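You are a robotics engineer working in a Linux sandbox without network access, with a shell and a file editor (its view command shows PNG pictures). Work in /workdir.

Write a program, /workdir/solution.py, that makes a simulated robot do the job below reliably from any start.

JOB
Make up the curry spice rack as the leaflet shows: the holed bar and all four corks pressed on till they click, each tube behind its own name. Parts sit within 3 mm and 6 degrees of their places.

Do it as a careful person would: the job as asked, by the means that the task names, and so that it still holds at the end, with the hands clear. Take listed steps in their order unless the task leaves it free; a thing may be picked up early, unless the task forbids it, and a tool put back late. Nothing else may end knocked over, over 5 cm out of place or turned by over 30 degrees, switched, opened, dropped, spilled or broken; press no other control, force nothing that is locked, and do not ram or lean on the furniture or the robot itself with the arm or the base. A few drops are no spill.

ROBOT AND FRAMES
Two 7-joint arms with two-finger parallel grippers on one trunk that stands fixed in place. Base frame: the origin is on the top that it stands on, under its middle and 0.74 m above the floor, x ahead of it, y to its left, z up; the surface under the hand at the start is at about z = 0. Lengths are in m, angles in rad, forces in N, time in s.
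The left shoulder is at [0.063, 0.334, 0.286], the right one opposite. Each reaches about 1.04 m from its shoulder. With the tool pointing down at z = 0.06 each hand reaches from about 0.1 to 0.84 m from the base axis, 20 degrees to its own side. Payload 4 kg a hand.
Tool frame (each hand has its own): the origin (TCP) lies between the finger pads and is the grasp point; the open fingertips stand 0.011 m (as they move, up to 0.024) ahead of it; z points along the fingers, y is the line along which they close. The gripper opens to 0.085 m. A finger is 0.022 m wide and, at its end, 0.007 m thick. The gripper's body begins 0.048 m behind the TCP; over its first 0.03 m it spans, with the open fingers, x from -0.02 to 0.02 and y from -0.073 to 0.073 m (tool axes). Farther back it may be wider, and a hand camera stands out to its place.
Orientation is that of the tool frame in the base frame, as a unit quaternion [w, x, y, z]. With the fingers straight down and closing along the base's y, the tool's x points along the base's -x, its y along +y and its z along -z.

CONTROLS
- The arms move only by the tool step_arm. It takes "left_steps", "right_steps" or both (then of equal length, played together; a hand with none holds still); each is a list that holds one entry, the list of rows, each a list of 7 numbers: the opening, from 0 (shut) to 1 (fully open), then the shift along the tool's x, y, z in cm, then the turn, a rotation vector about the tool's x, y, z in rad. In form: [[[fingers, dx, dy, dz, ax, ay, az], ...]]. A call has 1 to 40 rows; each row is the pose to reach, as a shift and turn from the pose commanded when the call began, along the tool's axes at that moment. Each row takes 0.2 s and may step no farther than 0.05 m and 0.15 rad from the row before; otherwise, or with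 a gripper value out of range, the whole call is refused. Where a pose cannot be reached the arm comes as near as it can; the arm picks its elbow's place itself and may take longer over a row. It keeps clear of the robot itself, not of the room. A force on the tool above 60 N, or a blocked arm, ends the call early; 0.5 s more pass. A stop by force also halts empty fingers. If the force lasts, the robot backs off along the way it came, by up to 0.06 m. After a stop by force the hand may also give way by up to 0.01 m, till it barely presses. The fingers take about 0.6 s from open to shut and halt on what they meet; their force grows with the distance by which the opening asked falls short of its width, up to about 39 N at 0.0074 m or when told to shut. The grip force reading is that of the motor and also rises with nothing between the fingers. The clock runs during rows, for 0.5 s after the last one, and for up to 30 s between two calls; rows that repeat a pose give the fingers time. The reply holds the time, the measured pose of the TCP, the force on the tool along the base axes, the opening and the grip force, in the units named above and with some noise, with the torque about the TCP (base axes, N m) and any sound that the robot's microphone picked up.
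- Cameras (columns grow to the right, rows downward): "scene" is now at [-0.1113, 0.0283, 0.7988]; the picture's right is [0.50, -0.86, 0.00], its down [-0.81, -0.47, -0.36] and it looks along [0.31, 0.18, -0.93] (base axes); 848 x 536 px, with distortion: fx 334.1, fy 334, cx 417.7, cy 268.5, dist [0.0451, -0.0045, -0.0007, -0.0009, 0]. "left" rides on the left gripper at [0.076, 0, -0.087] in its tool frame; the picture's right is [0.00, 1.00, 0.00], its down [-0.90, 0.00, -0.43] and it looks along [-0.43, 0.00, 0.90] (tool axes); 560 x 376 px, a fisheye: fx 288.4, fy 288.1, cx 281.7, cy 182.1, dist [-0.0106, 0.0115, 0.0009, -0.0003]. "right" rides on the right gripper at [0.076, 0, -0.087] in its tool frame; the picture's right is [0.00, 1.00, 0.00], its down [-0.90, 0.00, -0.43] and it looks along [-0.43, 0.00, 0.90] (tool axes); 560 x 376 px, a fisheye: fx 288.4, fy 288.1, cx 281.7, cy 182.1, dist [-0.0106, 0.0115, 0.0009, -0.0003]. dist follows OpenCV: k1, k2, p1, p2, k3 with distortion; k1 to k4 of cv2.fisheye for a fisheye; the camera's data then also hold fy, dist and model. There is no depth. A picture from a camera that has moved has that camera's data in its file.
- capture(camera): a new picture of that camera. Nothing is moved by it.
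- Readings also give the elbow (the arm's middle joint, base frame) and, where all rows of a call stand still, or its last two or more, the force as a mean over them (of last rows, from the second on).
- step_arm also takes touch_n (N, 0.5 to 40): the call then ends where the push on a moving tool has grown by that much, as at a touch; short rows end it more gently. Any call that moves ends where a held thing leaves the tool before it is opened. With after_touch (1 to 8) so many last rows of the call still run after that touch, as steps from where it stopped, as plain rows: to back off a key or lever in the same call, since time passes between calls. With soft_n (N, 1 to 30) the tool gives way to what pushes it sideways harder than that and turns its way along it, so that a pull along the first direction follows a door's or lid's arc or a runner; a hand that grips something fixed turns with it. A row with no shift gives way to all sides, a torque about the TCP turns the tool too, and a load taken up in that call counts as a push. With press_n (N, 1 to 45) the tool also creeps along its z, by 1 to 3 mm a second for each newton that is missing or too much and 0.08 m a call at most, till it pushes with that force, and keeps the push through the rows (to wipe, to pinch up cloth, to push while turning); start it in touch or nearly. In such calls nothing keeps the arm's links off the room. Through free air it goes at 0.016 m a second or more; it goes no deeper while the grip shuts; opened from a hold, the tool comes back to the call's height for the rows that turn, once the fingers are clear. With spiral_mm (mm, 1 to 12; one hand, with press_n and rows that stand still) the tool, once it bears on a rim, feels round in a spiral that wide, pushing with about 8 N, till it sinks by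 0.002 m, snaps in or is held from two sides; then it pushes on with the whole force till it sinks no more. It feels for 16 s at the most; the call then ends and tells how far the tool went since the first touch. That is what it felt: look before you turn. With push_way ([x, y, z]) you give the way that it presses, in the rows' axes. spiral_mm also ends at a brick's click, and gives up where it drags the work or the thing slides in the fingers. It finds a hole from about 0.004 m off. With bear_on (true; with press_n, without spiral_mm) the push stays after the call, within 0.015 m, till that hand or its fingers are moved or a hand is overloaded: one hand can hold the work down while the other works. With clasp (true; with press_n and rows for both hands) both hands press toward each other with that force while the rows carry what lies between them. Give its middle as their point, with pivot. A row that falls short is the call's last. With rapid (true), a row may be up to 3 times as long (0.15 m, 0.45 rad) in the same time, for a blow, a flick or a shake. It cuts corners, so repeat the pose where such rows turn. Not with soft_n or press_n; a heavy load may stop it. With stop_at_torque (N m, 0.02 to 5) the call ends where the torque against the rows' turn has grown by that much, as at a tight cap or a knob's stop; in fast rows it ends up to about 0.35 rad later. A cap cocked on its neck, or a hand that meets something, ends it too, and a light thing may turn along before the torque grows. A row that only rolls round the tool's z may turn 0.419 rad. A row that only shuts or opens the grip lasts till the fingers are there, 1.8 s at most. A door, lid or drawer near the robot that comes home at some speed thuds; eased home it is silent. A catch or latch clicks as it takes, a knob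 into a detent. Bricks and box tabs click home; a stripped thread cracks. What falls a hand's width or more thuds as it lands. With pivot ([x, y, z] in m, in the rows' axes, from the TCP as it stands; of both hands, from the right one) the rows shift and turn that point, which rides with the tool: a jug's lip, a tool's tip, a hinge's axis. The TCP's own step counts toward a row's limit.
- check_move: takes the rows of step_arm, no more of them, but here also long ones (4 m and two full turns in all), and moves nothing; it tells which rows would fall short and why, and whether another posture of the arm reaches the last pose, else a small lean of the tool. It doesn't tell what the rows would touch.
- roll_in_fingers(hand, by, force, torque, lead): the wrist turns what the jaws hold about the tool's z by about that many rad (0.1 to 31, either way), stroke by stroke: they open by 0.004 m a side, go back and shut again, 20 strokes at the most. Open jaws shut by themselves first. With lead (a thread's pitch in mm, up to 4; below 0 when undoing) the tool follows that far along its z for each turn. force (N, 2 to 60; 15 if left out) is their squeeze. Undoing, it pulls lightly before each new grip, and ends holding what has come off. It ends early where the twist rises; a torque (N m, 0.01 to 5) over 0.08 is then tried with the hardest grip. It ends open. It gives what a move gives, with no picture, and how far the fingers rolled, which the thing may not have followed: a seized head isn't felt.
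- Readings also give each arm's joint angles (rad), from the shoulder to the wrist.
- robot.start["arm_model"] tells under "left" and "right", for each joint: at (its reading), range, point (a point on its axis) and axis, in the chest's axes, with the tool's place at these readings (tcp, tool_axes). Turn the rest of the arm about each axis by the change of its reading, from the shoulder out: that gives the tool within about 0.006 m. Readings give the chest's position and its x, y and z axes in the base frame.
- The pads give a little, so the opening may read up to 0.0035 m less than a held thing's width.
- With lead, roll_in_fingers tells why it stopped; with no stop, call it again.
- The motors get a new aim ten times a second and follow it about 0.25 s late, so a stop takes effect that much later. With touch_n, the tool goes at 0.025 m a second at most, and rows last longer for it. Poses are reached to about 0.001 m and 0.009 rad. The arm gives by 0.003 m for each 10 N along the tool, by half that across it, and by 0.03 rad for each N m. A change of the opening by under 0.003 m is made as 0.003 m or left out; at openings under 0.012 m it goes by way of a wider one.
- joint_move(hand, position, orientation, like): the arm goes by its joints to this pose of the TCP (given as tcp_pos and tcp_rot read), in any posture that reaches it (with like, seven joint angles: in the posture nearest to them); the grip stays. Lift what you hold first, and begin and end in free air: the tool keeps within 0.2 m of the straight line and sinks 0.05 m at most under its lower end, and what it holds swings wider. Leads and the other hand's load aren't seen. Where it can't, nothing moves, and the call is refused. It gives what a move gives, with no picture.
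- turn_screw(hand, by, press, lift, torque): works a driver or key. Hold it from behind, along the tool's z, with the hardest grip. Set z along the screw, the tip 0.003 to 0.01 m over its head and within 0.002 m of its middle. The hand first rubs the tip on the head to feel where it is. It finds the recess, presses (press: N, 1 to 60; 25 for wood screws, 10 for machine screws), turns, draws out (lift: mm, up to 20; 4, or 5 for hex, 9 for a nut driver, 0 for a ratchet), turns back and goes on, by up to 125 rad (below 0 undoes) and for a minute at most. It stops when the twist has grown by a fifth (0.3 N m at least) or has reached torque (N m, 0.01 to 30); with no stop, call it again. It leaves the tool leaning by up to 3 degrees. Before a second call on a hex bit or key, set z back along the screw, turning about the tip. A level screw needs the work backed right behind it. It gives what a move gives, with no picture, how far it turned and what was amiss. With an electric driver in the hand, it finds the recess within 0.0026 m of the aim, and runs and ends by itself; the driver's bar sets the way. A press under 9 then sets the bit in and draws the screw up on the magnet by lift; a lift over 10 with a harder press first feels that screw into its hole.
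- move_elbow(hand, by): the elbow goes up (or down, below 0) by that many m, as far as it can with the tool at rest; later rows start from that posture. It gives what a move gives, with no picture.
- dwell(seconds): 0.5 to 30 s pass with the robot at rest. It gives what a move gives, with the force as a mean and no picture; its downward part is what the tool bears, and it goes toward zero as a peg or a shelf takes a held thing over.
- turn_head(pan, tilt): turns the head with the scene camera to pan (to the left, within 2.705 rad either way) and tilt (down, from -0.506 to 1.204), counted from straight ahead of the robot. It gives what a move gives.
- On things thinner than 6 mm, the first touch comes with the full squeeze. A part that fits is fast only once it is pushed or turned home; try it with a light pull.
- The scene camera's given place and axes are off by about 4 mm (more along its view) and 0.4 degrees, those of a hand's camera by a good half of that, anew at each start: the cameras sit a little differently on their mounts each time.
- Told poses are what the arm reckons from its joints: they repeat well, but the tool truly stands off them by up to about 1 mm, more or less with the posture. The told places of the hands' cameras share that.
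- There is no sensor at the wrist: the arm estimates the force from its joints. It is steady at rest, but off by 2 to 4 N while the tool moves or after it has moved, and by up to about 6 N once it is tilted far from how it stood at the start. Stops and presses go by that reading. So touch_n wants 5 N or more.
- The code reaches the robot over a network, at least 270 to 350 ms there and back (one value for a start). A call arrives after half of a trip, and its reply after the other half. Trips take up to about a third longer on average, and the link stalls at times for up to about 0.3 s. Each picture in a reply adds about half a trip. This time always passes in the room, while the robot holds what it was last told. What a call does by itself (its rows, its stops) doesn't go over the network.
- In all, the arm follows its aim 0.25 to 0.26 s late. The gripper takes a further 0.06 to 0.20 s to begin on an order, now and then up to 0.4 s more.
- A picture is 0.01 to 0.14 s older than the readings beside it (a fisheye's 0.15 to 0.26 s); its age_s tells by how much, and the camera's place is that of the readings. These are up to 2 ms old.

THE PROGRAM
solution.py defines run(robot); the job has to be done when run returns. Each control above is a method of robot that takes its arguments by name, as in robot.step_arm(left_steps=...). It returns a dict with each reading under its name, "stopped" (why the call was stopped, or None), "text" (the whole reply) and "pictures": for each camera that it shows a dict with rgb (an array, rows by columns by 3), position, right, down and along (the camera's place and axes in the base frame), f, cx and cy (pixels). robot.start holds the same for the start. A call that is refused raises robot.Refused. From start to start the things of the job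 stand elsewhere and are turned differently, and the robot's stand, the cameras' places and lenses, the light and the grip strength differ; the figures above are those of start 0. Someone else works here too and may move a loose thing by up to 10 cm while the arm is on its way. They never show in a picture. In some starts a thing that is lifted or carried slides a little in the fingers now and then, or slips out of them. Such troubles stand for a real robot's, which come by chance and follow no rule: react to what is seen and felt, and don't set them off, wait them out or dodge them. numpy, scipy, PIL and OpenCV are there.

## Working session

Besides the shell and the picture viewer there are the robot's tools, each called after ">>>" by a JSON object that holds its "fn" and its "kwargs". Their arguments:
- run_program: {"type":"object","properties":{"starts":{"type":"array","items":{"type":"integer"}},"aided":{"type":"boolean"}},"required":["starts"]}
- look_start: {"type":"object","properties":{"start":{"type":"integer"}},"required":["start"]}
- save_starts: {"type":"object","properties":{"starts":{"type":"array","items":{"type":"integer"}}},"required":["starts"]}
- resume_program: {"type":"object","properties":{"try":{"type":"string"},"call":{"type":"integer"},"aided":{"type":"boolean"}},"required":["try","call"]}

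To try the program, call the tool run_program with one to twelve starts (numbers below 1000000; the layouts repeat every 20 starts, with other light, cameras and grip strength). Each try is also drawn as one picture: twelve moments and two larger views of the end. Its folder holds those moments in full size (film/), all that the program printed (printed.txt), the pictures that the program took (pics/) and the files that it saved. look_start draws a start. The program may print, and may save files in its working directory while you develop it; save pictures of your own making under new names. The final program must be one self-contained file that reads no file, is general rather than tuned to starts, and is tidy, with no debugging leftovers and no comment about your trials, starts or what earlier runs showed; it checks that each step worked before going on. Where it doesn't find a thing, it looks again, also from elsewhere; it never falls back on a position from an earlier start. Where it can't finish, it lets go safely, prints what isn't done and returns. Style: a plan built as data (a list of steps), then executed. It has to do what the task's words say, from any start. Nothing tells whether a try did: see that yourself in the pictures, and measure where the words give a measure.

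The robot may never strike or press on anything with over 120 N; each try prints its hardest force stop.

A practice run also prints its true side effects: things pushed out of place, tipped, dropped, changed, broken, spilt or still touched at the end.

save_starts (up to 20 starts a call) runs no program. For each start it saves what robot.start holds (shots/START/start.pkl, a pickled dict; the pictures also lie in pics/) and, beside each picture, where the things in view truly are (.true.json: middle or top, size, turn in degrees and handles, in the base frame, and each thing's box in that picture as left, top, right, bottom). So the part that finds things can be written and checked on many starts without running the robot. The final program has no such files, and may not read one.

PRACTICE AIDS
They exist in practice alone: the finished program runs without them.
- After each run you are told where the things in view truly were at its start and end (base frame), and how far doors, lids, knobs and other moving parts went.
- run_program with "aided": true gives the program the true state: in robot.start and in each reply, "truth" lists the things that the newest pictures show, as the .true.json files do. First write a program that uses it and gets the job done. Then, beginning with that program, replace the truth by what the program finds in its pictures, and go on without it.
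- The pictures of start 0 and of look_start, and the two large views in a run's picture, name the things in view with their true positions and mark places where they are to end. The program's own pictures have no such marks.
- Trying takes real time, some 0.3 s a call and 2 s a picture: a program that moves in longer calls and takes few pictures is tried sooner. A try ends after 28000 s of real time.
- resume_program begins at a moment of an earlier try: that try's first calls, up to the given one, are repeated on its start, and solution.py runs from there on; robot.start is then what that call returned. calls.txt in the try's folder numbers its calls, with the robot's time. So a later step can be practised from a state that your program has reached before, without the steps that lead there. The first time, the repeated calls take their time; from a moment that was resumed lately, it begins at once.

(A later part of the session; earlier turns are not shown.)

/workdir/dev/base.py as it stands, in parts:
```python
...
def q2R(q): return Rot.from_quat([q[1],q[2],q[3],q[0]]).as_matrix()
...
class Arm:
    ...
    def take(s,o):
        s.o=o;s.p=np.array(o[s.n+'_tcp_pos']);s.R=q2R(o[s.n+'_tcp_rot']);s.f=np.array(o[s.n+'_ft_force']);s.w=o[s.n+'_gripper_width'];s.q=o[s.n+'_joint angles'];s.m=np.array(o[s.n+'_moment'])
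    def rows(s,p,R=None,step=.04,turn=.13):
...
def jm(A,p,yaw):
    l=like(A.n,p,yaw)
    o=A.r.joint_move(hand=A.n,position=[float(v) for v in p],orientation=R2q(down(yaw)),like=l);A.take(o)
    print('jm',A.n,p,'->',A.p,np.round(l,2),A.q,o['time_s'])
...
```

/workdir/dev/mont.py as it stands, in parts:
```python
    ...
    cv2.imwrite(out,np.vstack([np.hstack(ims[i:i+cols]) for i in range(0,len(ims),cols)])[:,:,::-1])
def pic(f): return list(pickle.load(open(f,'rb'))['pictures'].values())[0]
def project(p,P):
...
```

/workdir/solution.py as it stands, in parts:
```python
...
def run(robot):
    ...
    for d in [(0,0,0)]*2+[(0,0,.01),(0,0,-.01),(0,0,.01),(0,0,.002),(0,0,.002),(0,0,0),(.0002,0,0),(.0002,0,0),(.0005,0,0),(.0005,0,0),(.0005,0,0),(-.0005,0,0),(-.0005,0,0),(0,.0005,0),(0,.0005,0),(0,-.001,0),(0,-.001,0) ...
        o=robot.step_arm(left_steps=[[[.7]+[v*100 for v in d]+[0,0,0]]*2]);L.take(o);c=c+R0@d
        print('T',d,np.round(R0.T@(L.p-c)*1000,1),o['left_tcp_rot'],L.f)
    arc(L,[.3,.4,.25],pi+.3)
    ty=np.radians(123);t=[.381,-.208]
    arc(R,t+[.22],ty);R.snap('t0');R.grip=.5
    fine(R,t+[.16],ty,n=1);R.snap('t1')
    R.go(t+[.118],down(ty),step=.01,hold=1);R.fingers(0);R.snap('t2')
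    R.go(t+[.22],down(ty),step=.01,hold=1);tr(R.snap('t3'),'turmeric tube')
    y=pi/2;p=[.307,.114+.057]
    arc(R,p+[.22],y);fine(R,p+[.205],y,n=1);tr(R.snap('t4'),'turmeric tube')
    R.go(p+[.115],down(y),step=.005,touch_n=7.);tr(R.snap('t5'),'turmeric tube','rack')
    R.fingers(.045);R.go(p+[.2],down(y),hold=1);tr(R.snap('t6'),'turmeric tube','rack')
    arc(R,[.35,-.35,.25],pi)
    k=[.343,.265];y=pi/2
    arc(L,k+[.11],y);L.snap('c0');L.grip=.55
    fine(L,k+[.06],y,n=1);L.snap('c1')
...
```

View /tmp/a.png

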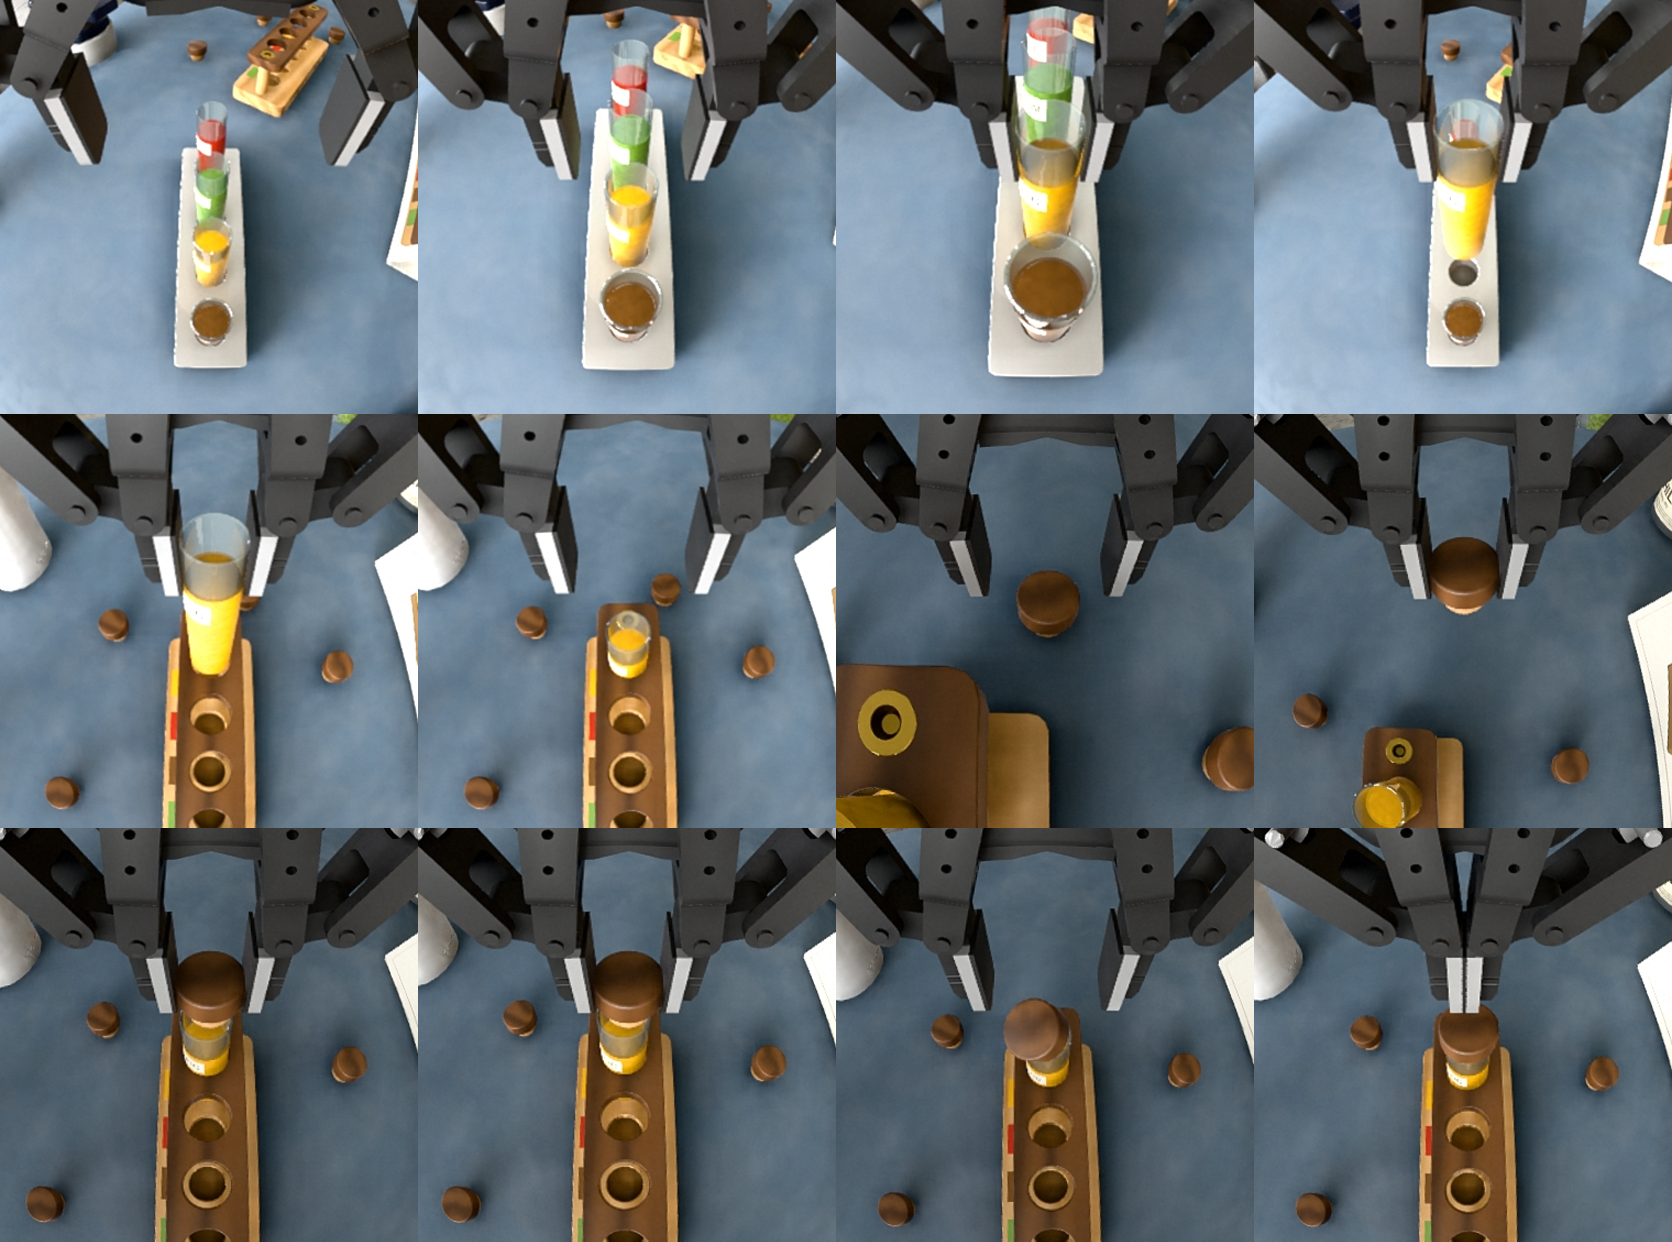

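View /tmp/b.png

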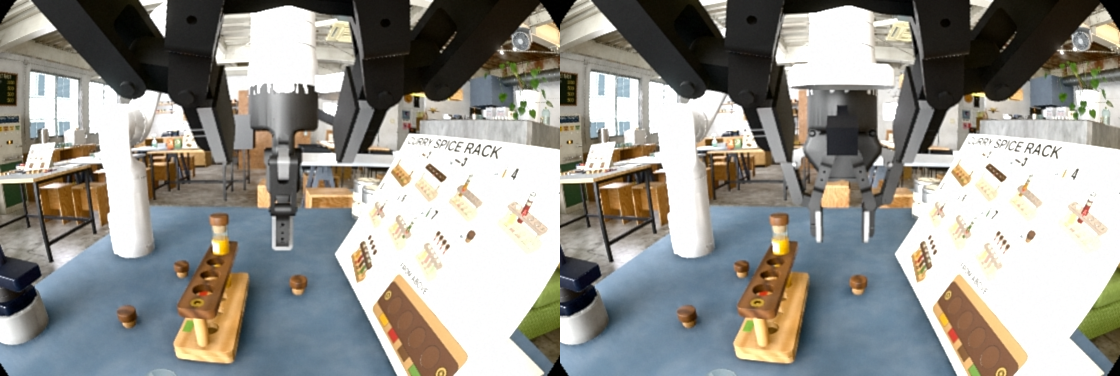

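```bash
cd /workdir && cat > dev/p1_geometry.py <<'E'
"""Makes up the curry spice rack: the holed bar, the four tubes, the four corks.

The scene camera finds the things roughly, by colour. The hand cameras, which are
first calibrated on the rack, measure them finely by fitting their edges.
"""
import itertools
from collections import namedtuple
from functools import lru_cache

import cv2
import numpy as np
from scipy.optimize import least_squares
from scipy.spatial.transform import Rotation

PI = np.pi
inv = np.linalg.inv
norm = np.linalg.norm


# ---------------------------------------------------------------- geometry

def wrap(angle):
    return (angle + PI) % (2 * PI) - PI


def frame(xyz=(0, 0, 0), yaw=0.0, pitch=0.0):
    """A 4 x 4 pose: turned by pitch about y, then by yaw about z."""
    c, s, cp, sp = np.cos(yaw), np.sin(yaw), np.cos(pitch), np.sin(pitch)
    return np.array([[c * cp, -s, c * sp, xyz[0]], [s * cp, c, s * sp, xyz[1]],
                     [-sp, 0, cp, xyz[2]], [0, 0, 0, 1.0]])


def twist(values):
    """The pose made of a shift (three values) and a rotation vector (three more)."""
    pose = frame(values[:3])
    pose[:3, :3] = cv2.Rodrigues(np.array(values[3:], float))[0]
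    return pose


def shifted(pose, by):
    return frame(by) @ pose


def nudged(pose, values):
    """The pose shifted along, and turned in place about, the base axes."""
    moved = shifted(pose, values[:3])
    moved[:3, :3] = twist(values)[:3, :3] @ pose[:3, :3]
    return moved


def apply(pose, points):
    return np.asarray(points, float) @ pose[:3, :3].T + pose[:3, 3]


def yaw_of(pose):
    return np.arctan2(-pose[0, 1], pose[1, 1])


def turn_of(pose):
    return Rotation.from_matrix(pose[:3, :3]).as_rotvec()


# ---------------------------------------------------------------- the parts

# An upright prism: middle (x, y), half sides a and b, corner radius r, from z0 to z1.
Prism = namedtuple("Prism", "x y a b r z0 z1")
# A part is made of solids, and has marks (holes, patches) at their z1.
Shape = namedtuple("Shape", "solids marks")


def disc(x, radius, z0, z1):
    return Prism(x, 0, radius, radius, radius, z0, z1)


SPICES = ("turmeric", "chilli", "cumin", "cardamom")
HOLE_X = dict(zip(SPICES, (-0.057, -0.019, 0.019, 0.057)))
BLOCK_X = (-0.078, -0.026, 0.026, 0.078)
POST_X = (-0.086, 0.086)
PATCH_Y = -0.027
RACK_TOP, POCKET_FLOOR, POST_TOP, PIN_TOP = 0.020, 0.012, 0.070, 0.080
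BLOCK_TOP, BLOCK_FLOOR = 0.030, 0.005
BAR_HEIGHT, TUBE_HEIGHT, SPICE_HEIGHT = 0.012, 0.115, 0.090
CORK_HEIGHT, PLUG_HEIGHT = 0.026, 0.013
TUBE_RADIUS, CAP_RADIUS, PLUG_RADIUS = 0.0125, 0.0145, 0.0100

RACK = Shape(
    [Prism(0, 0, 0.100, 0.037, 0.008, 0, RACK_TOP)]
    + [disc(x, 0.008, RACK_TOP, POST_TOP) for x in POST_X],
    [disc(x, 0.013, POCKET_FLOOR, RACK_TOP) for x in HOLE_X.values()]
    + [Prism(x, PATCH_Y, 0.012, 0.006, 0, RACK_TOP, RACK_TOP) for x in HOLE_X.values()])
BAR = Shape(
    [Prism(0, 0, 0.100, 0.022, 0.008, 0, BAR_HEIGHT)],
    [disc(x, 0.0135, 0, BAR_HEIGHT) for x in HOLE_X.values()]
    + [disc(x, r, BAR_HEIGHT, BAR_HEIGHT) for x in POST_X for r in (0.004, 0.008)])
BLOCK = Shape([Prism(0, 0, 0.110, 0.030, 0.004, 0, BLOCK_TOP)], [])
TUBE = Shape([disc(0, TUBE_RADIUS, 0, TUBE_HEIGHT)], [])
CORK = Shape([disc(0, CAP_RADIUS, PLUG_HEIGHT, CORK_HEIGHT),
              disc(0, PLUG_RADIUS, 0, PLUG_HEIGHT)], [])

FACES = np.array([(np.cos(a), np.sin(a), 0) for a in np.arange(24) * PI / 12]
                 + [(0, 0, 1), (0, 0, -1)])


def face_offsets(prism):
    """How far each of FACES lies from the origin, for the planes that bound a prism."""
    side = FACES[:-2, :2]
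    reach = side @ (prism.x, prism.y) + abs(side) @ (prism.a - prism.r, prism.b - prism.r)
    return np.append(reach + prism.r, (prism.z1, -prism.z0))


@lru_cache(maxsize=None)
def outline(prism, spacing=0.002):
    """Points round a prism at z = 0, and their outward normals."""
    a, b, r = prism.a - prism.r, prism.b - prism.r, prism.r
    rows = []
    for angle in np.linspace(0, 2 * PI, 4 * round(PI * r / 2 / spacing), endpoint=False) + 0.01:
        c, s = np.cos(angle), np.sin(angle)
        rows.append((np.sign(c) * a + r * c, np.sign(s) * b + r * s, 0, c, s, 0))
    for sign in (-1, 1):
        rows += [(x, sign * prism.b, 0, 0, sign, 0)
                 for x in np.linspace(-a, a, round(1.4 * a / spacing) + 1)[1:-1]]
        rows += [(sign * prism.a, y, 0, sign, 0, 0)
                 for y in np.linspace(-b, b, round(2 * b / spacing) + 1)[1:-1]]
    rows = np.array(rows)
    return rows[:, :3] + (prism.x, prism.y, 0), rows[:, 3:]


class Thing:
    """A shape at a pose. One that sits on a holder goes where the holder goes."""

    def __init__(self, name, shape, pose, holder=None):
        self.name, self.shape = name, shape
        self.local, self.holder = pose, holder

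    @property
    def pose(self):
        return self.local if self.holder is None else self.holder.pose @ self.local

    def distance(self, points):
        """About how far the points are from the thing; below zero inside it."""
        heights = apply(inv(self.pose), points) @ FACES.T
        return np.min([(heights - face_offsets(s)).max(-1) for s in self.shape.solids], 0)

    def hides(self, eye, points, grown):
        """Which of the points the thing, grown by that much, hides from the eye."""
        back = inv(self.pose)
        start = apply(back, points) @ FACES.T
        slope = apply(back, eye) @ FACES.T - start + 1e-12
        hidden = np.zeros(len(start), bool)
        for solid in self.shape.solids:
            cross = (face_offsets(solid) + grown - start) / slope
            hidden |= (np.where(slope < 0, cross, 0).max(1)
                       < np.where(slope > 0, cross, 1).min(1))
        return hidden

    def edges(self, eye):
        """Points on the edges that would show from the eye, and their directions."""
        eye = apply(inv(self.pose), eye)
        up = np.array([0, 0, 1.0])
        points, directions = [], []
        for prism in self.shape.solids + self.shape.marks:
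            solid = prism in self.shape.solids
            ring, outward = outline(prism)
            along = np.cross(up, outward)
            sight = eye - ring - prism.z1 * up
            wall = (prism.z1 - prism.z0) * (sight * outward).sum(1) / (sight ** 2).sum(1)
            wall = wall if solid else -wall
            # The two edges of a wall that is seen at a graze can't be told apart.
            distinct = (wall <= 0) | (wall > 0.014)
            ends = [(prism.z1, eye[2] > prism.z1), (prism.z0, eye[2] < prism.z0)]
            for z, face_shows in ends[:1 + solid]:
                keep = distinct | (not face_shows)
                points.append(ring[keep] + z * up)
                directions.append(along[keep])
            away = eye[:2] - (prism.x, prism.y)
            if solid and prism.a == prism.r and norm(away) > 1.2 * prism.r:
                heights = np.arange(prism.z0 + 0.002, prism.z1 - 0.001, 0.0025)
                for sign in (-1, 1):
                    angle = np.arctan2(away[1], away[0]) + sign * np.arccos(prism.r / norm(away))
                    foot = (prism.x + prism.r * np.cos(angle), prism.r * np.sin(angle), 0)
                    points.append(foot + heights[:, None] * up)
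                    directions.append(np.tile(up, (len(heights), 1)))
        pose = self.pose
        return apply(pose, np.vstack(points)), np.vstack(directions) @ pose[:3, :3].T


def tip_reach(opening):
    """How far the fingertips stand ahead of the TCP at an opening."""
    return 0.057 * np.sqrt(1 - (opening / 0.114 - 0.103) ** 2) - 0.0327


def gripper_shape(opening):
    """The fingers, their links and the palm, in the tool frame."""
    half, tip = opening / 2, tip_reach(opening)
    outer = min(half + 0.045, 0.075)
    spans = [(0.011, half, half + 0.008, tip - 0.010, tip),
             (0.011, half, half + 0.014, tip - 0.038, tip - 0.010),
             (0.015, half, half + 0.030, tip - 0.052, tip - 0.036),
             (0.020, min(half + 0.002, 0.4 * half + 0.008), outer, -0.052, tip - 0.045)]
    solids = [Prism(0, sign * (y0 + y1) / 2, a, (y1 - y0) / 2, 0, z0, z1)
              for a, y0, y1, z0, z1 in spans for sign in (-1, 1)]
    return Shape(solids + [Prism(0, 0, 0.020, 0.073, 0, -0.078, -0.048)], [])


E
cat > dev/p2_view.py <<'E'
# ---------------------------------------------------------------- pictures

def sample(image, pixels, outside=0.0):
    """The image's values at pixel places, an array that ends in (column, row)."""
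    flat = np.clip(pixels, -9, 9999).astype(np.float32).reshape(-1, 2)
    padded = np.resize(flat, (len(flat) // 1024 + 1, 1024, 2))
    values = cv2.remap(image, padded, None, cv2.INTER_LINEAR, borderValue=(outside,) * 4)
    values = values.reshape(-1, *image.shape[2:])[:len(flat)]
    return values.reshape(pixels.shape[:-1] + image.shape[2:])


def ramp(values, zero, one):
    return np.clip((values - zero) / (one - zero), 0, 1)


class View:
    """A picture with its camera. mount corrects the camera's told pose."""

    def __init__(self, picture, mount=np.eye(4), gripper=None):
        self.lens, self.mount, self.gripper = picture, mount, gripper
        self.told = frame(picture["position"])
        self.told[:3, :3] = np.column_stack([picture[k] for k in ("right", "down", "along")])
        self.rgb = cv2.GaussianBlur(np.asarray(picture["rgb"], np.float32), (0, 0), 0.6)
        self.colours = colour_maps(self.rgb)

    @property
    def eye(self):
        return (self.told @ self.mount)[:3, 3]

    def project(self, points):
        x, y, z = np.moveaxis(apply(inv(self.told @ self.mount), points), -1, 0)
        k = self.lens["dist"]
        if self.lens["model"] == "fisheye":
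            radius = np.hypot(x, y) + 1e-12
            angle = np.arctan2(radius, z)
            scale = angle * np.polyval([k[3], k[2], k[1], k[0], 1], angle ** 2) / radius
            u, v = x * scale, y * scale
        else:
            x, y = x / np.maximum(z, 0.01), y / np.maximum(z, 0.01)
            r2 = np.minimum(x * x + y * y, 4)
            scale = np.polyval([k[4], k[1], k[0], 1], r2)
            u = x * scale + 2 * k[2] * x * y + k[3] * (r2 + 2 * x * x)
            v = y * scale + 2 * k[3] * x * y + k[2] * (r2 + 2 * y * y)
        return np.stack([self.lens["f"] * u + self.lens["cx"],
                         self.lens["fy"] * v + self.lens["cy"]], -1)

    def shows(self, points, things=(), owner=None):
        """Which points lie in the picture with no thing or finger before them."""
        pixels = self.project(points)
        size = np.array(self.rgb.shape[1::-1])
        shown = ((pixels > 4) & (pixels < size - 5)).all(1)
        shown &= norm(pixels - size / 2, axis=1) < 0.44 * norm(size)
        for thing in list(things) + ([self.gripper] if self.gripper else []):
            grown = -0.0004 if thing is owner else 0.0012
            shown[shown] = ~thing.hides(self.eye, points[shown], grown)
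        return shown

    def visible_edges(self, parts, others):
        found = []
        for part in parts:
            points, directions = part.edges(self.eye)
            shown = self.shows(points, set(parts) | set(others), part)
            found.append((points[shown], directions[shown]))
        return [np.vstack(column) for column in zip(*found)]

    def match_edges(self, points, directions, reach):
        """For each edge point: the picture's edge near it, its normal, and a weight."""
        pixels = self.project(points)
        along = self.project(points + 1e-4 * directions) - pixels
        along /= norm(along, axis=1, keepdims=True) + 1e-12
        across = along[:, ::-1] * (1, -1)
        steps = np.arange(-reach - 1, reach + 1.01, 0.5)
        lines = pixels[:, None] + steps[:, None] * across[:, None]
        profile = sum(sample(self.rgb, lines + k * along[:, None]) for k in (-1, 0, 1)) / 3
        slope = norm(profile[:, 2:] - profile[:, :-2], axis=2)
        before, here, after, steps = slope[:, :-2], slope[:, 1:-1], slope[:, 2:], steps[2:-2]
        peaks = here * ((here >= before) & (here > after))
        best = (np.sqrt(peaks) * np.exp(-(steps / reach) ** 2)).argmax(1)
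        at = np.arange(len(best)), best
        bend = np.minimum(before[at] - 2 * here[at] + after[at], -1e-6)
        offset = steps[best] + np.clip(0.25 * (before[at] - after[at]) / bend, -0.5, 0.5)
        return pixels + offset[:, None] * across, across, ramp(peaks[at], 4, 14)

    def edge_errors(self, points, match):
        pixels, across, _ = match
        return ((self.project(points) - pixels) * across).sum(1)


def robust(errors, weights, scale):
    """Residuals whose squares add up to a Cauchy loss."""
    return np.sign(errors) * scale * np.sqrt(weights * np.log1p((errors / scale) ** 2))


E
cat > dev/bundle.py <<'E'
import sys; sys.path.append('/workdir/dev')
import pickle
from base import q2R
exec(open('/workdir/dev/p1_geometry.py').read()+open('/workdir/dev/p2_view.py').read())
def colour_maps(r): return None
def load(f):
    o=pickle.load(open('/workdir/runs/'+f+'.pkl','rb'));h=list(o['pictures'])[0]
    T=frame(o[h+'_tcp_pos']);T[:3,:3]=q2R(o[h+'_tcp_rot'])
    v=View(o['pictures'][h],gripper=Thing('g',gripper_shape(o[h+'_gripper_width']),T));v.hand=h;v.name=f;v.tool=T;return v
D0=dict(top=.02,pitch=.038,pr=.013,py=-.027,pa=.012,pb=.006,postx=.086,postr=.008,hr=.0135,b0=.004,b1=.008,bz=.012,ra=.1,rb=.037,rr=.008,ba=.1,bb=.022,br=.008,cr=.0145,ctop=.026,cbot=.013,plug=.01,ka=.11,kb=.03,kr=.004,tr=.0125,th=.115,fl=1.,fr=1.)
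def shapes(d):
    d=type('o',(),d);H=[d.pitch*k for k in(-1.5,-.5,.5,1.5)];P=(-d.postx,d.postx)
    return dict(rack=Shape([Prism(0,0,d.ra,d.rb,d.rr,0,d.top)]+[disc(x,d.postr,d.top,.07) for x in P],[disc(x,d.pr,.012,d.top) for x in H]+[Prism(x,d.py,d.pa,d.pb,0,d.top,d.top) for x in H]),
     bar=Shape([Prism(0,0,d.ba,d.bb,d.br,0,.012)],[disc(x,d.hr,0,.012) for x in H]+[disc(x,r,d.bz,d.bz) for x in P for r in(d.b0,d.b1)]),
     cork=Shape([disc(0,d.cr,d.cbot,d.ctop),disc(0,d.plug,0,d.cbot)],[]),block=Shape([Prism(0,0,d.ka,d.kb,d.kr,0,.03)],[]),tube=Shape([disc(0,d.tr,0.005,d.th+.005)],[]))
O=[('rack',.307,.115,-90),('bar',.37,.369,11),('cork',.18,.066,0),('cork',.343,.265,0),('cork',.213,.229,0),('cork',.428,.186,0),('block',.367,-.187,-57),('tube',.381,-.208,0),('tube',.325,-.121,0),('tube',.409,-.252,0),('tube',.353,-.165,0)]
V=[load('003_start2/'+n) for n in 'rack0 rack1 rack2 bar0 bar1 cork0 cork1 tubes0 tubes1'.split()]+[load('004_start2/'+n) for n in 'rack0 rack1 rack2 rack3 rack4 bar0 bar1'.split()]+[load('005_start2/'+n) for n in 't0 t1'.split()]
keys=list(D0);x=np.zeros(12+3*len(O)+len(keys))
def things(x):
    S=shapes({k:D0[k]+v for k,v in zip(keys,x[12+3*len(O):])})
    return [Thing(n,S[n],frame((a+p[0],b+p[1],0),np.radians(y)+p[2])) for (n,a,b,y),p in zip(O,x[12:12+3*len(O)].reshape(-1,3))]
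def setm(x):
    for v in V:
        v.mount=twist(x[:6] if v.hand=='left' else x[6:12]);s=1+(x[-2] if v.hand=='left' else x[-1]);v.lens['f']=288.4*s;v.lens['fy']=288.1*s
for it,reach in enumerate((8,6,4,3,2,2,2,2)):
    setm(x);T=things(x);J=[];r=[];per=[]
    obs=[]
    for v in V:
        for i,t in enumerate(T):
            if norm(t.pose[:3,3]-v.eye)>.36 or ('005' in v.name and i<2): continue
            eye=v.eye;P,Dr=t.edges(eye);s=v.shows(P,T,t)
            if s.sum()<10: continue
            m=v.match_edges(P[s],Dr[s],reach);obs.append((v,i,eye,s,m,v.edge_errors(P[s],m),P[s]))
    r=np.concatenate([o[5] for o in obs]);w=np.concatenate([o[4][2] for o in obs])/(1+(r/(reach/4))**2)
    J=np.zeros((len(r),len(x)))
    for k in range(len(x) if it>2 else 12+3*len(O)):
        y=x.copy();y[k]+=1e-8;setm(y);U=things(y);col=[]
        for v,i,eye,s,m,e,P in obs:
            if k>=12 and (U[i].shape!=T[i].shape or (U[i].pose!=T[i].pose).any()):
                Q=U[i].edges(eye)[0];P=Q[s] if len(Q)==len(s) else P
            col.append((v.edge_errors(P,m)-e)/1e-8)
        J[:,k]=np.concatenate(col)
    sig=np.r_[[.003]*3,[.005]*3,[.003]*3,[.005]*3,[.0003,.0003,.005]*len(O),[.002]*(len(keys)-2),float(sys.argv[1]),float(sys.argv[1])]/2
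    x-=np.linalg.solve(J.T@(J*w[:,None])+np.diag(sig**-2),J.T@(w*r)+x/sig**2)
    print(reach,len(r),np.median(abs(r)))
np.set_printoptions(precision=2,suppress=True,linewidth=150)
print(x[:12]*1000);print(x[12:12+3*len(O)].reshape(-1,3).T*1000);print({k:round(float(D0[k]+v)*1000,2) for k,v in zip(keys,x[12+3*len(O):])})
print([(o[0].name[-6:],O[o[1]][0],round(float(np.median(abs(o[5]))),2)) for o in obs if o[1] in(0,1,6)])
pickle.dump(x,open('/tmp/x.pkl','wb'))
E
time python3 dev/bundle.py 1e-6;  python3 dev/bundle.py 1e-2 | tail -7
```

```text
Traceback (most recent call last):
  File "/workdir/dev/bundle.py", line 17, in <module>
    V=[load('003_start2/'+n) for n in 'rack0 rack1 rack2 bar0 bar1 cork0 cork1 tubes0 tubes1'.split()]+[load('004_start2/'+n) for n in 'rack0 rack1 rack2 rack3 rack4 bar0 bar1'.split()]+[load('005_start2/'+n) for n in 't0 t1'.split()]
       ~~~~^^^^^^^^^^^^^^^^^
  File "/workdir/dev/bundle.py", line 8, in load
    T=frame(o[h+'_tcp_pos']);T[:3,:3]=q2R(o[h+'_tcp_rot'])
            ~^^^^^^^^^^^^^^
KeyError: 'left_tcp_pos'

real	0m0.735s
user	0m0.675s
sys	0m0.108s
Traceback (most recent call last):
  File "/workdir/dev/bundle.py", line 17, in <module>
    V=[load('003_start2/'+n) for n in 'rack0 rack1 rack2 bar0 bar1 cork0 cork1 tubes0 tubes1'.split()]+[load('004_start2/'+n) for n in 'rack0 rack1 rack2 rack3 rack4 bar0 bar1'.split()]+[load('005_start2/'+n) for n in 't0 t1'.split()]
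       ~~~~^^^^^^^^^^^^^^^^^
  File "/workdir/dev/bundle.py", line 8, in load
    T=frame(o[h+'_tcp_pos']);T[:3,:3]=q2R(o[h+'_tcp_rot'])
            ~^^^^^^^^^^^^^^
KeyError: 'left_tcp_pos'
```

```bash
cd /workdir && cat > dev/mounts.py <<'E'
import pickle,numpy as np
from base import q2R
from scipy.spatial.transform import Rotation
M={}
for h in('left','right'):
    Ts=[]
    for s in range(10):
        d=pickle.load(open(f'/workdir/shots/{s}/start.pkl','rb'));p=d['pictures'][h];R=q2R(d[h+'_tcp_rot'])
        T=np.eye(4);T[:3,3]=R.T@(p['position']-d[h+'_tcp_pos']);T[:3,:3]=R.T@np.column_stack([p[k] for k in('right','down','along')]);Ts.append(T)
    M[h]=np.mean(Ts,0)
E
python3 - <<'E'
import re
s=open('dev/bundle.py').read()
s=s.replace("""    T=frame(o[h+'_tcp_pos']);T[:3,:3]=q2R(o[h+'_tcp_rot'])
    v=View(o['pictures'][h],gripper=Thing('g',gripper_shape(o[h+'_gripper_width']),T));""","""    from mounts import M
    v=View(o['pictures'][h]);T=v.told@inv(M[h]);v.gripper=Thing('g',gripper_shape({'004_start2/bar1':.064,'005_start2/t1':.042}.get(f,.085)),T);""")
open('dev/bundle.py','w').write(s)
import pickle
o=pickle.load(open('runs/005_start2/t1.pkl','rb'));print(o.keys(),o['text'])
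E
time python3 dev/bundle.py 1e-6;  python3 dev/bundle.py 1e-2 | tail -7
```

```text
dict_keys(['stopped', 'text', 'taken', 'truth', 'pictures']) taken
8 14656 1.8762566409676928
6 14578 0.7258806899078492
4 14458 0.5454476065832261
3 14459 0.513800076191794
2 14532 0.3065198138283237
2 14465 0.28023351728413326
2 14475 0.27750104665264086
2 14479 0.2749608606064393
[ 0.27  2.27 -2.75  2.32  4.38  2.81  2.32 -0.26  3.25 -5.66  4.71 -2.69]
[[ 0.27 -0.33  0.26  0.53  0.59  0.03  0.64  0.07 -0.09  0.03  0.1 ]
 [-0.45  0.21  0.25 -0.24 -0.01 -0.12  0.34 -0.26  0.04 -0.06  0.19]
 [ 0.56  2.42 -0.    0.   -0.    0.   -1.49  0.   -0.   -0.    0.  ]]
{'top': 21.87, 'pitch': 38.0, 'pr': 13.25, 'py': -26.88, 'pa': 12.02, 'pb': 6.08, 'postx': 86.08, 'postr': 7.49, 'hr': 13.43, 'b0': 3.82, 'b1': 7.8, 'bz': 12.07, 'ra': 99.89, 'rb': 36.87, 'rr': 8.24, 'ba': 99.78, 'bb': 21.76, 'br': 8.5, 'cr': 13.9, 'ctop': 26.0, 'cbot': 13.0, 'plug': 9.38, 'ka': 110.45, 'kb': 30.17, 'kr': 4.1, 'tr': 12.39, 'th': 114.94, 'fl': 1000.0, 'fr': 1000.0}
[('/rack0', 'rack', 0.2), ('/rack1', 'rack', 0.34), ('/rack1', 'bar', 0.17), ('/rack2', 'rack', 0.23), ('2/bar0', 'bar', 0.19), ('2/bar1', 'bar', 0.19), ('/cork0', 'rack', 0.17), ('/cork0', 'bar', 0.18), ('/cork1', 'rack', 0.16), ('/cork1', 'bar', 0.22), ('tubes0', 'block', 0.37), ('tubes1', 'block', 0.57), ('/rack0', 'rack', 0.17), ('/rack0', 'bar', 0.13), ('/rack1', 'rack', 0.22), ('/rack2', 'rack', 0.22), ('/rack2', 'bar', 0.15), ('/rack3', 'rack', 0.19), ('/rack4', 'rack', 0.17), ('/rack4', 'bar', 0.12), ('2/bar0', 'bar', 0.27), ('2/bar1', 'rack', 0.34), ('2/bar1', 'bar', 0.25), ('rt2/t0', 'block', 0.25), ('rt2/t1', 'block', 0.32)]
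2 14490 0.2755194753374975
[ 0.27  2.26 -2.46  2.31  4.38  2.89  2.33 -0.27  3.43 -5.74  4.71 -2.69]
[[ 0.26 -0.32  0.26  0.54  0.6   0.03  0.64  0.07 -0.11  0.03  0.1 ]
 [-0.45  0.22  0.25 -0.24 -0.01 -0.13  0.34 -0.26  0.03 -0.07  0.2 ]
 [ 0.38  2.37 -0.    0.   -0.    0.   -1.5   0.   -0.   -0.    0.  ]]
{'top': 21.86, 'pitch': 37.99, 'pr': 13.25, 'py': -26.88, 'pa': 12.01, 'pb': 6.08, 'postx': 86.07, 'postr': 7.48, 'hr': 13.42, 'b0': 3.82, 'b1': 7.8, 'bz': 12.07, 'ra': 99.89, 'rb': 36.86, 'rr': 8.25, 'ba': 99.73, 'bb': 21.75, 'br': 8.47, 'cr': 13.9, 'ctop': 26.0, 'cbot': 13.0, 'plug': 9.38, 'ka': 110.49, 'kb': 30.17, 'kr': 4.1, 'tr': 12.39, 'th': 114.96, 'fl': 998.99, 'fr': 999.06}
[('/rack0', 'rack', 0.2), ('/rack1', 'rack', 0.33), ('/rack1', 'bar', 0.15), ('/rack2', 'rack', 0.23), ('2/bar0', 'bar', 0.2), ('2/bar1', 'bar', 0.19), ('/cork0', 'rack', 0.17), ('/cork0', 'bar', 0.19), ('/cork1', 'rack', 0.17), ('/cork1', 'bar', 0.22), ('tubes0', 'block', 0.35), ('tubes1', 'block', 0.57), ('/rack0', 'rack', 0.18), ('/rack0', 'bar', 0.11), ('/rack1', 'rack', 0.23), ('/rack2', 'rack', 0.22), ('/rack2', 'bar', 0.19), ('/rack3', 'rack', 0.2), ('/rack4', 'rack', 0.17), ('/rack4', 'bar', 0.1), ('2/bar0', 'bar', 0.26), ('2/bar1', 'rack', 0.3), ('2/bar1', 'bar', 0.27), ('rt2/t0', 'block', 0.25), ('rt2/t1', 'block', 0.32)]
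real	0m8.112s
user	0m8.399s
sys	0m0.224s
```

```bash
cd /workdir && cat > /tmp/t.py <<'E'
src=open('/workdir/dev/bundle.py').read().split('for it,reach in')[0];exec(src)
x=pickle.load(open('/tmp/x.pkl','rb'));setm(x);T=things(x)
ims=[]
for vi,ti in[(4,3),(4,5),(2,4),(3,3),(6,3)]:
    v=V[vi];c=T[ti].pose[:3,3];d=c-v.eye;u=np.cross(d,[0,0,1]);u/=norm(u)
    U,W=np.meshgrid(np.arange(-.02,.02,.000125),np.arange(.04,-.012,-.000125))
    im=sample(np.float32(v.lens['rgb']),v.project(c+U[...,None]*u+W[...,None]*np.array([0,0,1.])))
    im=np.uint8(255*(im/255)**.7)
    for a in range(-15,16,5):
        for b in (0,5,10,13,20,26): cv2.circle(im,(160+a*8,320-b*8),1,(0,255,255),-1)
    ims.append(im)
cv2.imwrite('/tmp/a.png',np.hstack(ims[:4])[:,:,::-1])
import json
def feats(rgb):
    r,g,b=np.moveaxis(rgb,-1,0);m=(b>1.2*r)&(b>g)&(g>r)&(b>40)
    t=np.median(rgb[m],0);c=np.log(rgb+8)-np.log(t+8)
    return np.float32(np.dstack([c[...,0]-c[...,2],c[...,1]-(c[...,0]+c[...,2])/2,c[...,1]])),t
S={}
def add(k,F,v,P):
    P=P[v.shows(P)]
    if len(P):S.setdefault(k,[]).append(np.median(sample(F,v.project(P)),0))
for s in range(10):
    d=pickle.load(open(f'/workdir/shots/{s}/start.pkl','rb'))
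    for cam in('scene','left','right'):
        v=View(d['pictures'][cam]);F,t=feats(v.rgb)
        if cam!='scene':
            from mounts import M
            v.gripper=Thing('g',gripper_shape(.085),v.told@inv(M[cam]))
        print(np.round(t),end=' ')
        for th in json.load(open(f'/workdir/shots/{s}/pics/000_{cam}.true.json'))['things']:
            P=frame(th['centre'][:2]+[0],np.radians(th['yaw']));n=th['name']
            if n=='spice rack':
                add('wood',F,v,apply(P,[(x,.027,.022) for x in HOLE_X.values()]))
                add('pocket',F,v,apply(P,[(x,0,.022) for x in HOLE_X.values()]))
                add('shadow',F,v,apply(P,[(x,.06,.0) for x in HOLE_X.values()]))
                for k,x in HOLE_X.items(): add('p'+k,F,v,apply(P,[(x,-.027,.022)]))
            if n=='holed bar':
                add('bar',F,v,apply(P,[(x,y,.012) for x in(-.038,0,.038) for y in(-.014,.014)]))
                add('barhole',F,v,apply(P,[(x,0,.012) for x in HOLE_X.values()]))
            if 'cork' in n: add('cork',F,v,apply(P,[(0,0,.024)]))
            if 'tube' in n: add(n,F,v,apply(P,[(0,0,.087)]));add(n+'side',F,v,apply(P,[(0,0,.035)]))
            if 'block' in n: add('block',F,v,apply(P,[(x,-.022,.03) for x in BLOCK_X]))
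            if 'tin' in n: add('tin',F,v,apply(P,[(0,.02,.12),(0,-.02,.12),(0.02,0.02,.12)]))
            if 'leaf' in n: add('leaf',F,v,apply(P,[(x,-.07,.05) for x in(-.19,-.17,-.15)]))
        for p in[(.1,-.2,0),(.3,-.4,0),(.5,.35,0),(.45,-.2,0)]:
            if cam=='scene':add('table',F,v,np.array([p]))
    print()
np.set_printoptions(precision=2,suppress=True)
for k,a in S.items(): print(f'{k:18s}',len(a),*np.percentile(a,[0,10,50,90,100],axis=0).T)
E
python3 /tmp/t.py
```

```text
[ 99. 123. 153.] [ 70.  88. 111.] [ 80.  97. 122.] 
[ 63.  82. 102.] [61. 76. 92.] [ 77.  94. 113.] 
[74. 85. 97.] [ 79.  97. 109.] [120. 143. 162.] 
[65. 80. 96.] [ 69.  85. 102.] [ 99. 115. 131.] 
[ 74.  91. 107.] [ 65.  87. 106.] [ 81.  99. 116.] 
[63. 82. 99.] [ 78.  92. 107.] [ 88. 102. 115.] 
[64. 78. 98.] [ 67.  84. 104.] [ 73.  88. 107.] 
[ 71.  89. 106.] [37. 41. 46.] [ 92. 109. 126.] 
[ 77.  98. 118.] [ 74.  90. 108.] [ 82. 104. 126.] 
[ 73.  91. 110.] [ 74.  95. 118.] [ 85. 107. 129.] 
wood               18 [0.83 0.91 1.03 1.14 1.2 ] [-0.01  0.04  0.08  0.09  0.11] [0.04 0.18 0.34 0.52 0.65]
pocket             18 [1.54 1.8  2.07 2.19 2.37] [0.2  0.26 0.4  0.48 0.51] [-1.29 -1.11 -0.84 -0.64 -0.26]
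shadow             20 [-0.25 -0.16 -0.03  0.14  0.14] [-0.02 -0.01  0.01  0.05  0.07] [-0.88 -0.77 -0.47 -0.05  0.01]
pturmeric          17 [1.39 1.46 2.09 2.71 2.92] [0.21 0.24 0.57 0.89 0.98] [0.06 0.2  0.47 0.6  0.67]
pchilli            17 [1.15 1.33 1.76 2.42 2.7 ] [-0.42 -0.38 -0.15  0.03  0.11] [-0.86 -0.78 -0.45  0.23  0.23]
pcumin             16 [1.01 1.14 1.34 1.75 1.78] [0.01 0.04 0.15 0.25 0.25] [-0.43 -0.38 -0.22  0.21  0.29]
pcardamom          16 [0.76 0.78 0.98 1.15 1.15] [0.11 0.14 0.42 0.57 0.58] [0.09 0.14 0.31 0.44 0.5 ]
turmeric tube      12 [0.6  1.1  1.28 2.59 3.04] [0.03 0.14 0.23 0.8  1.03] [0.09 0.16 0.29 0.38 0.94]
turmeric tubeside  15 [0.46 0.67 2.34 2.74 2.89] [0.05 0.19 0.71 0.89 0.95] [-0.12 -0.07  0.19  0.44  0.47]
chilli tube        18 [0.51 0.83 1.15 2.14 2.71] [-0.53 -0.45 -0.28 -0.18 -0.04] [-1.15 -1.1  -0.45 -0.1   0.95]
chilli tubeside    20 [0.43 0.97 2.18 2.65 2.74] [-0.81 -0.63 -0.4  -0.24 -0.03] [-1.75 -1.61 -1.01 -0.33  0.82]
cumin tube         13 [0.49 0.54 0.78 1.46 1.6 ] [-0.04 -0.03  0.01  0.13  0.19] [-0.87 -0.69 -0.35  0.14  0.86]
cumin tubeside     13 [0.4  0.55 1.31 1.74 1.81] [-0.01  0.    0.08  0.21  0.23] [-0.92 -0.88 -0.73  0.09  0.38]
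cardamom tube      15 [0.45 0.46 0.55 0.9  1.12] [0.04 0.21 0.31 0.59 0.7 ] [-0.08 -0.01  0.19  0.31  0.99]
cardamom tubeside  17 [0.37 0.47 0.99 1.45 1.92] [-0.51  0.03  0.55  0.75  0.77] [-1.18 -0.54  0.18  0.43  0.62]
bar                25 [1.07 1.18 1.32 1.6  1.63] [-0.05 -0.02  0.06  0.16  0.19] [-0.77 -0.64 -0.48 -0.31  0.29]
barhole            24 [-0.41 -0.22  0.47  1.47  1.67] [-0.18 -0.12 -0.02  0.08  0.12] [-2.32 -2.31 -2.11 -1.38 -0.78]
cork               63 [-0.45  0.94  1.37  1.65  1.8 ] [-0.1  -0.05  0.05  0.16  0.2 ] [-1.45 -0.81 -0.56 -0.24  0.22]
tin                61 [0.15 0.45 0.51 0.57 0.63] [-0.04  0.    0.01  0.02  0.02] [-0.87  0.34  0.65  0.85  1.53]
leaf               27 [0.28 0.32 0.36 0.42 0.44] [-0.03 -0.02 -0.01  0.    0.02] [0.55 0.7  0.94 1.05 1.51]
block              19 [0.18 0.36 0.44 0.85 1.09] [-0.24 -0.02 -0.01  0.03  0.14] [-0.53 -0.27  0.23  0.77  1.07]
table              40 [-0.23 -0.1   0.01  0.38  0.89] [-0.24 -0.01  0.    0.03  0.04] [-0.49 -0.37 -0.04  0.27  0.84]
```

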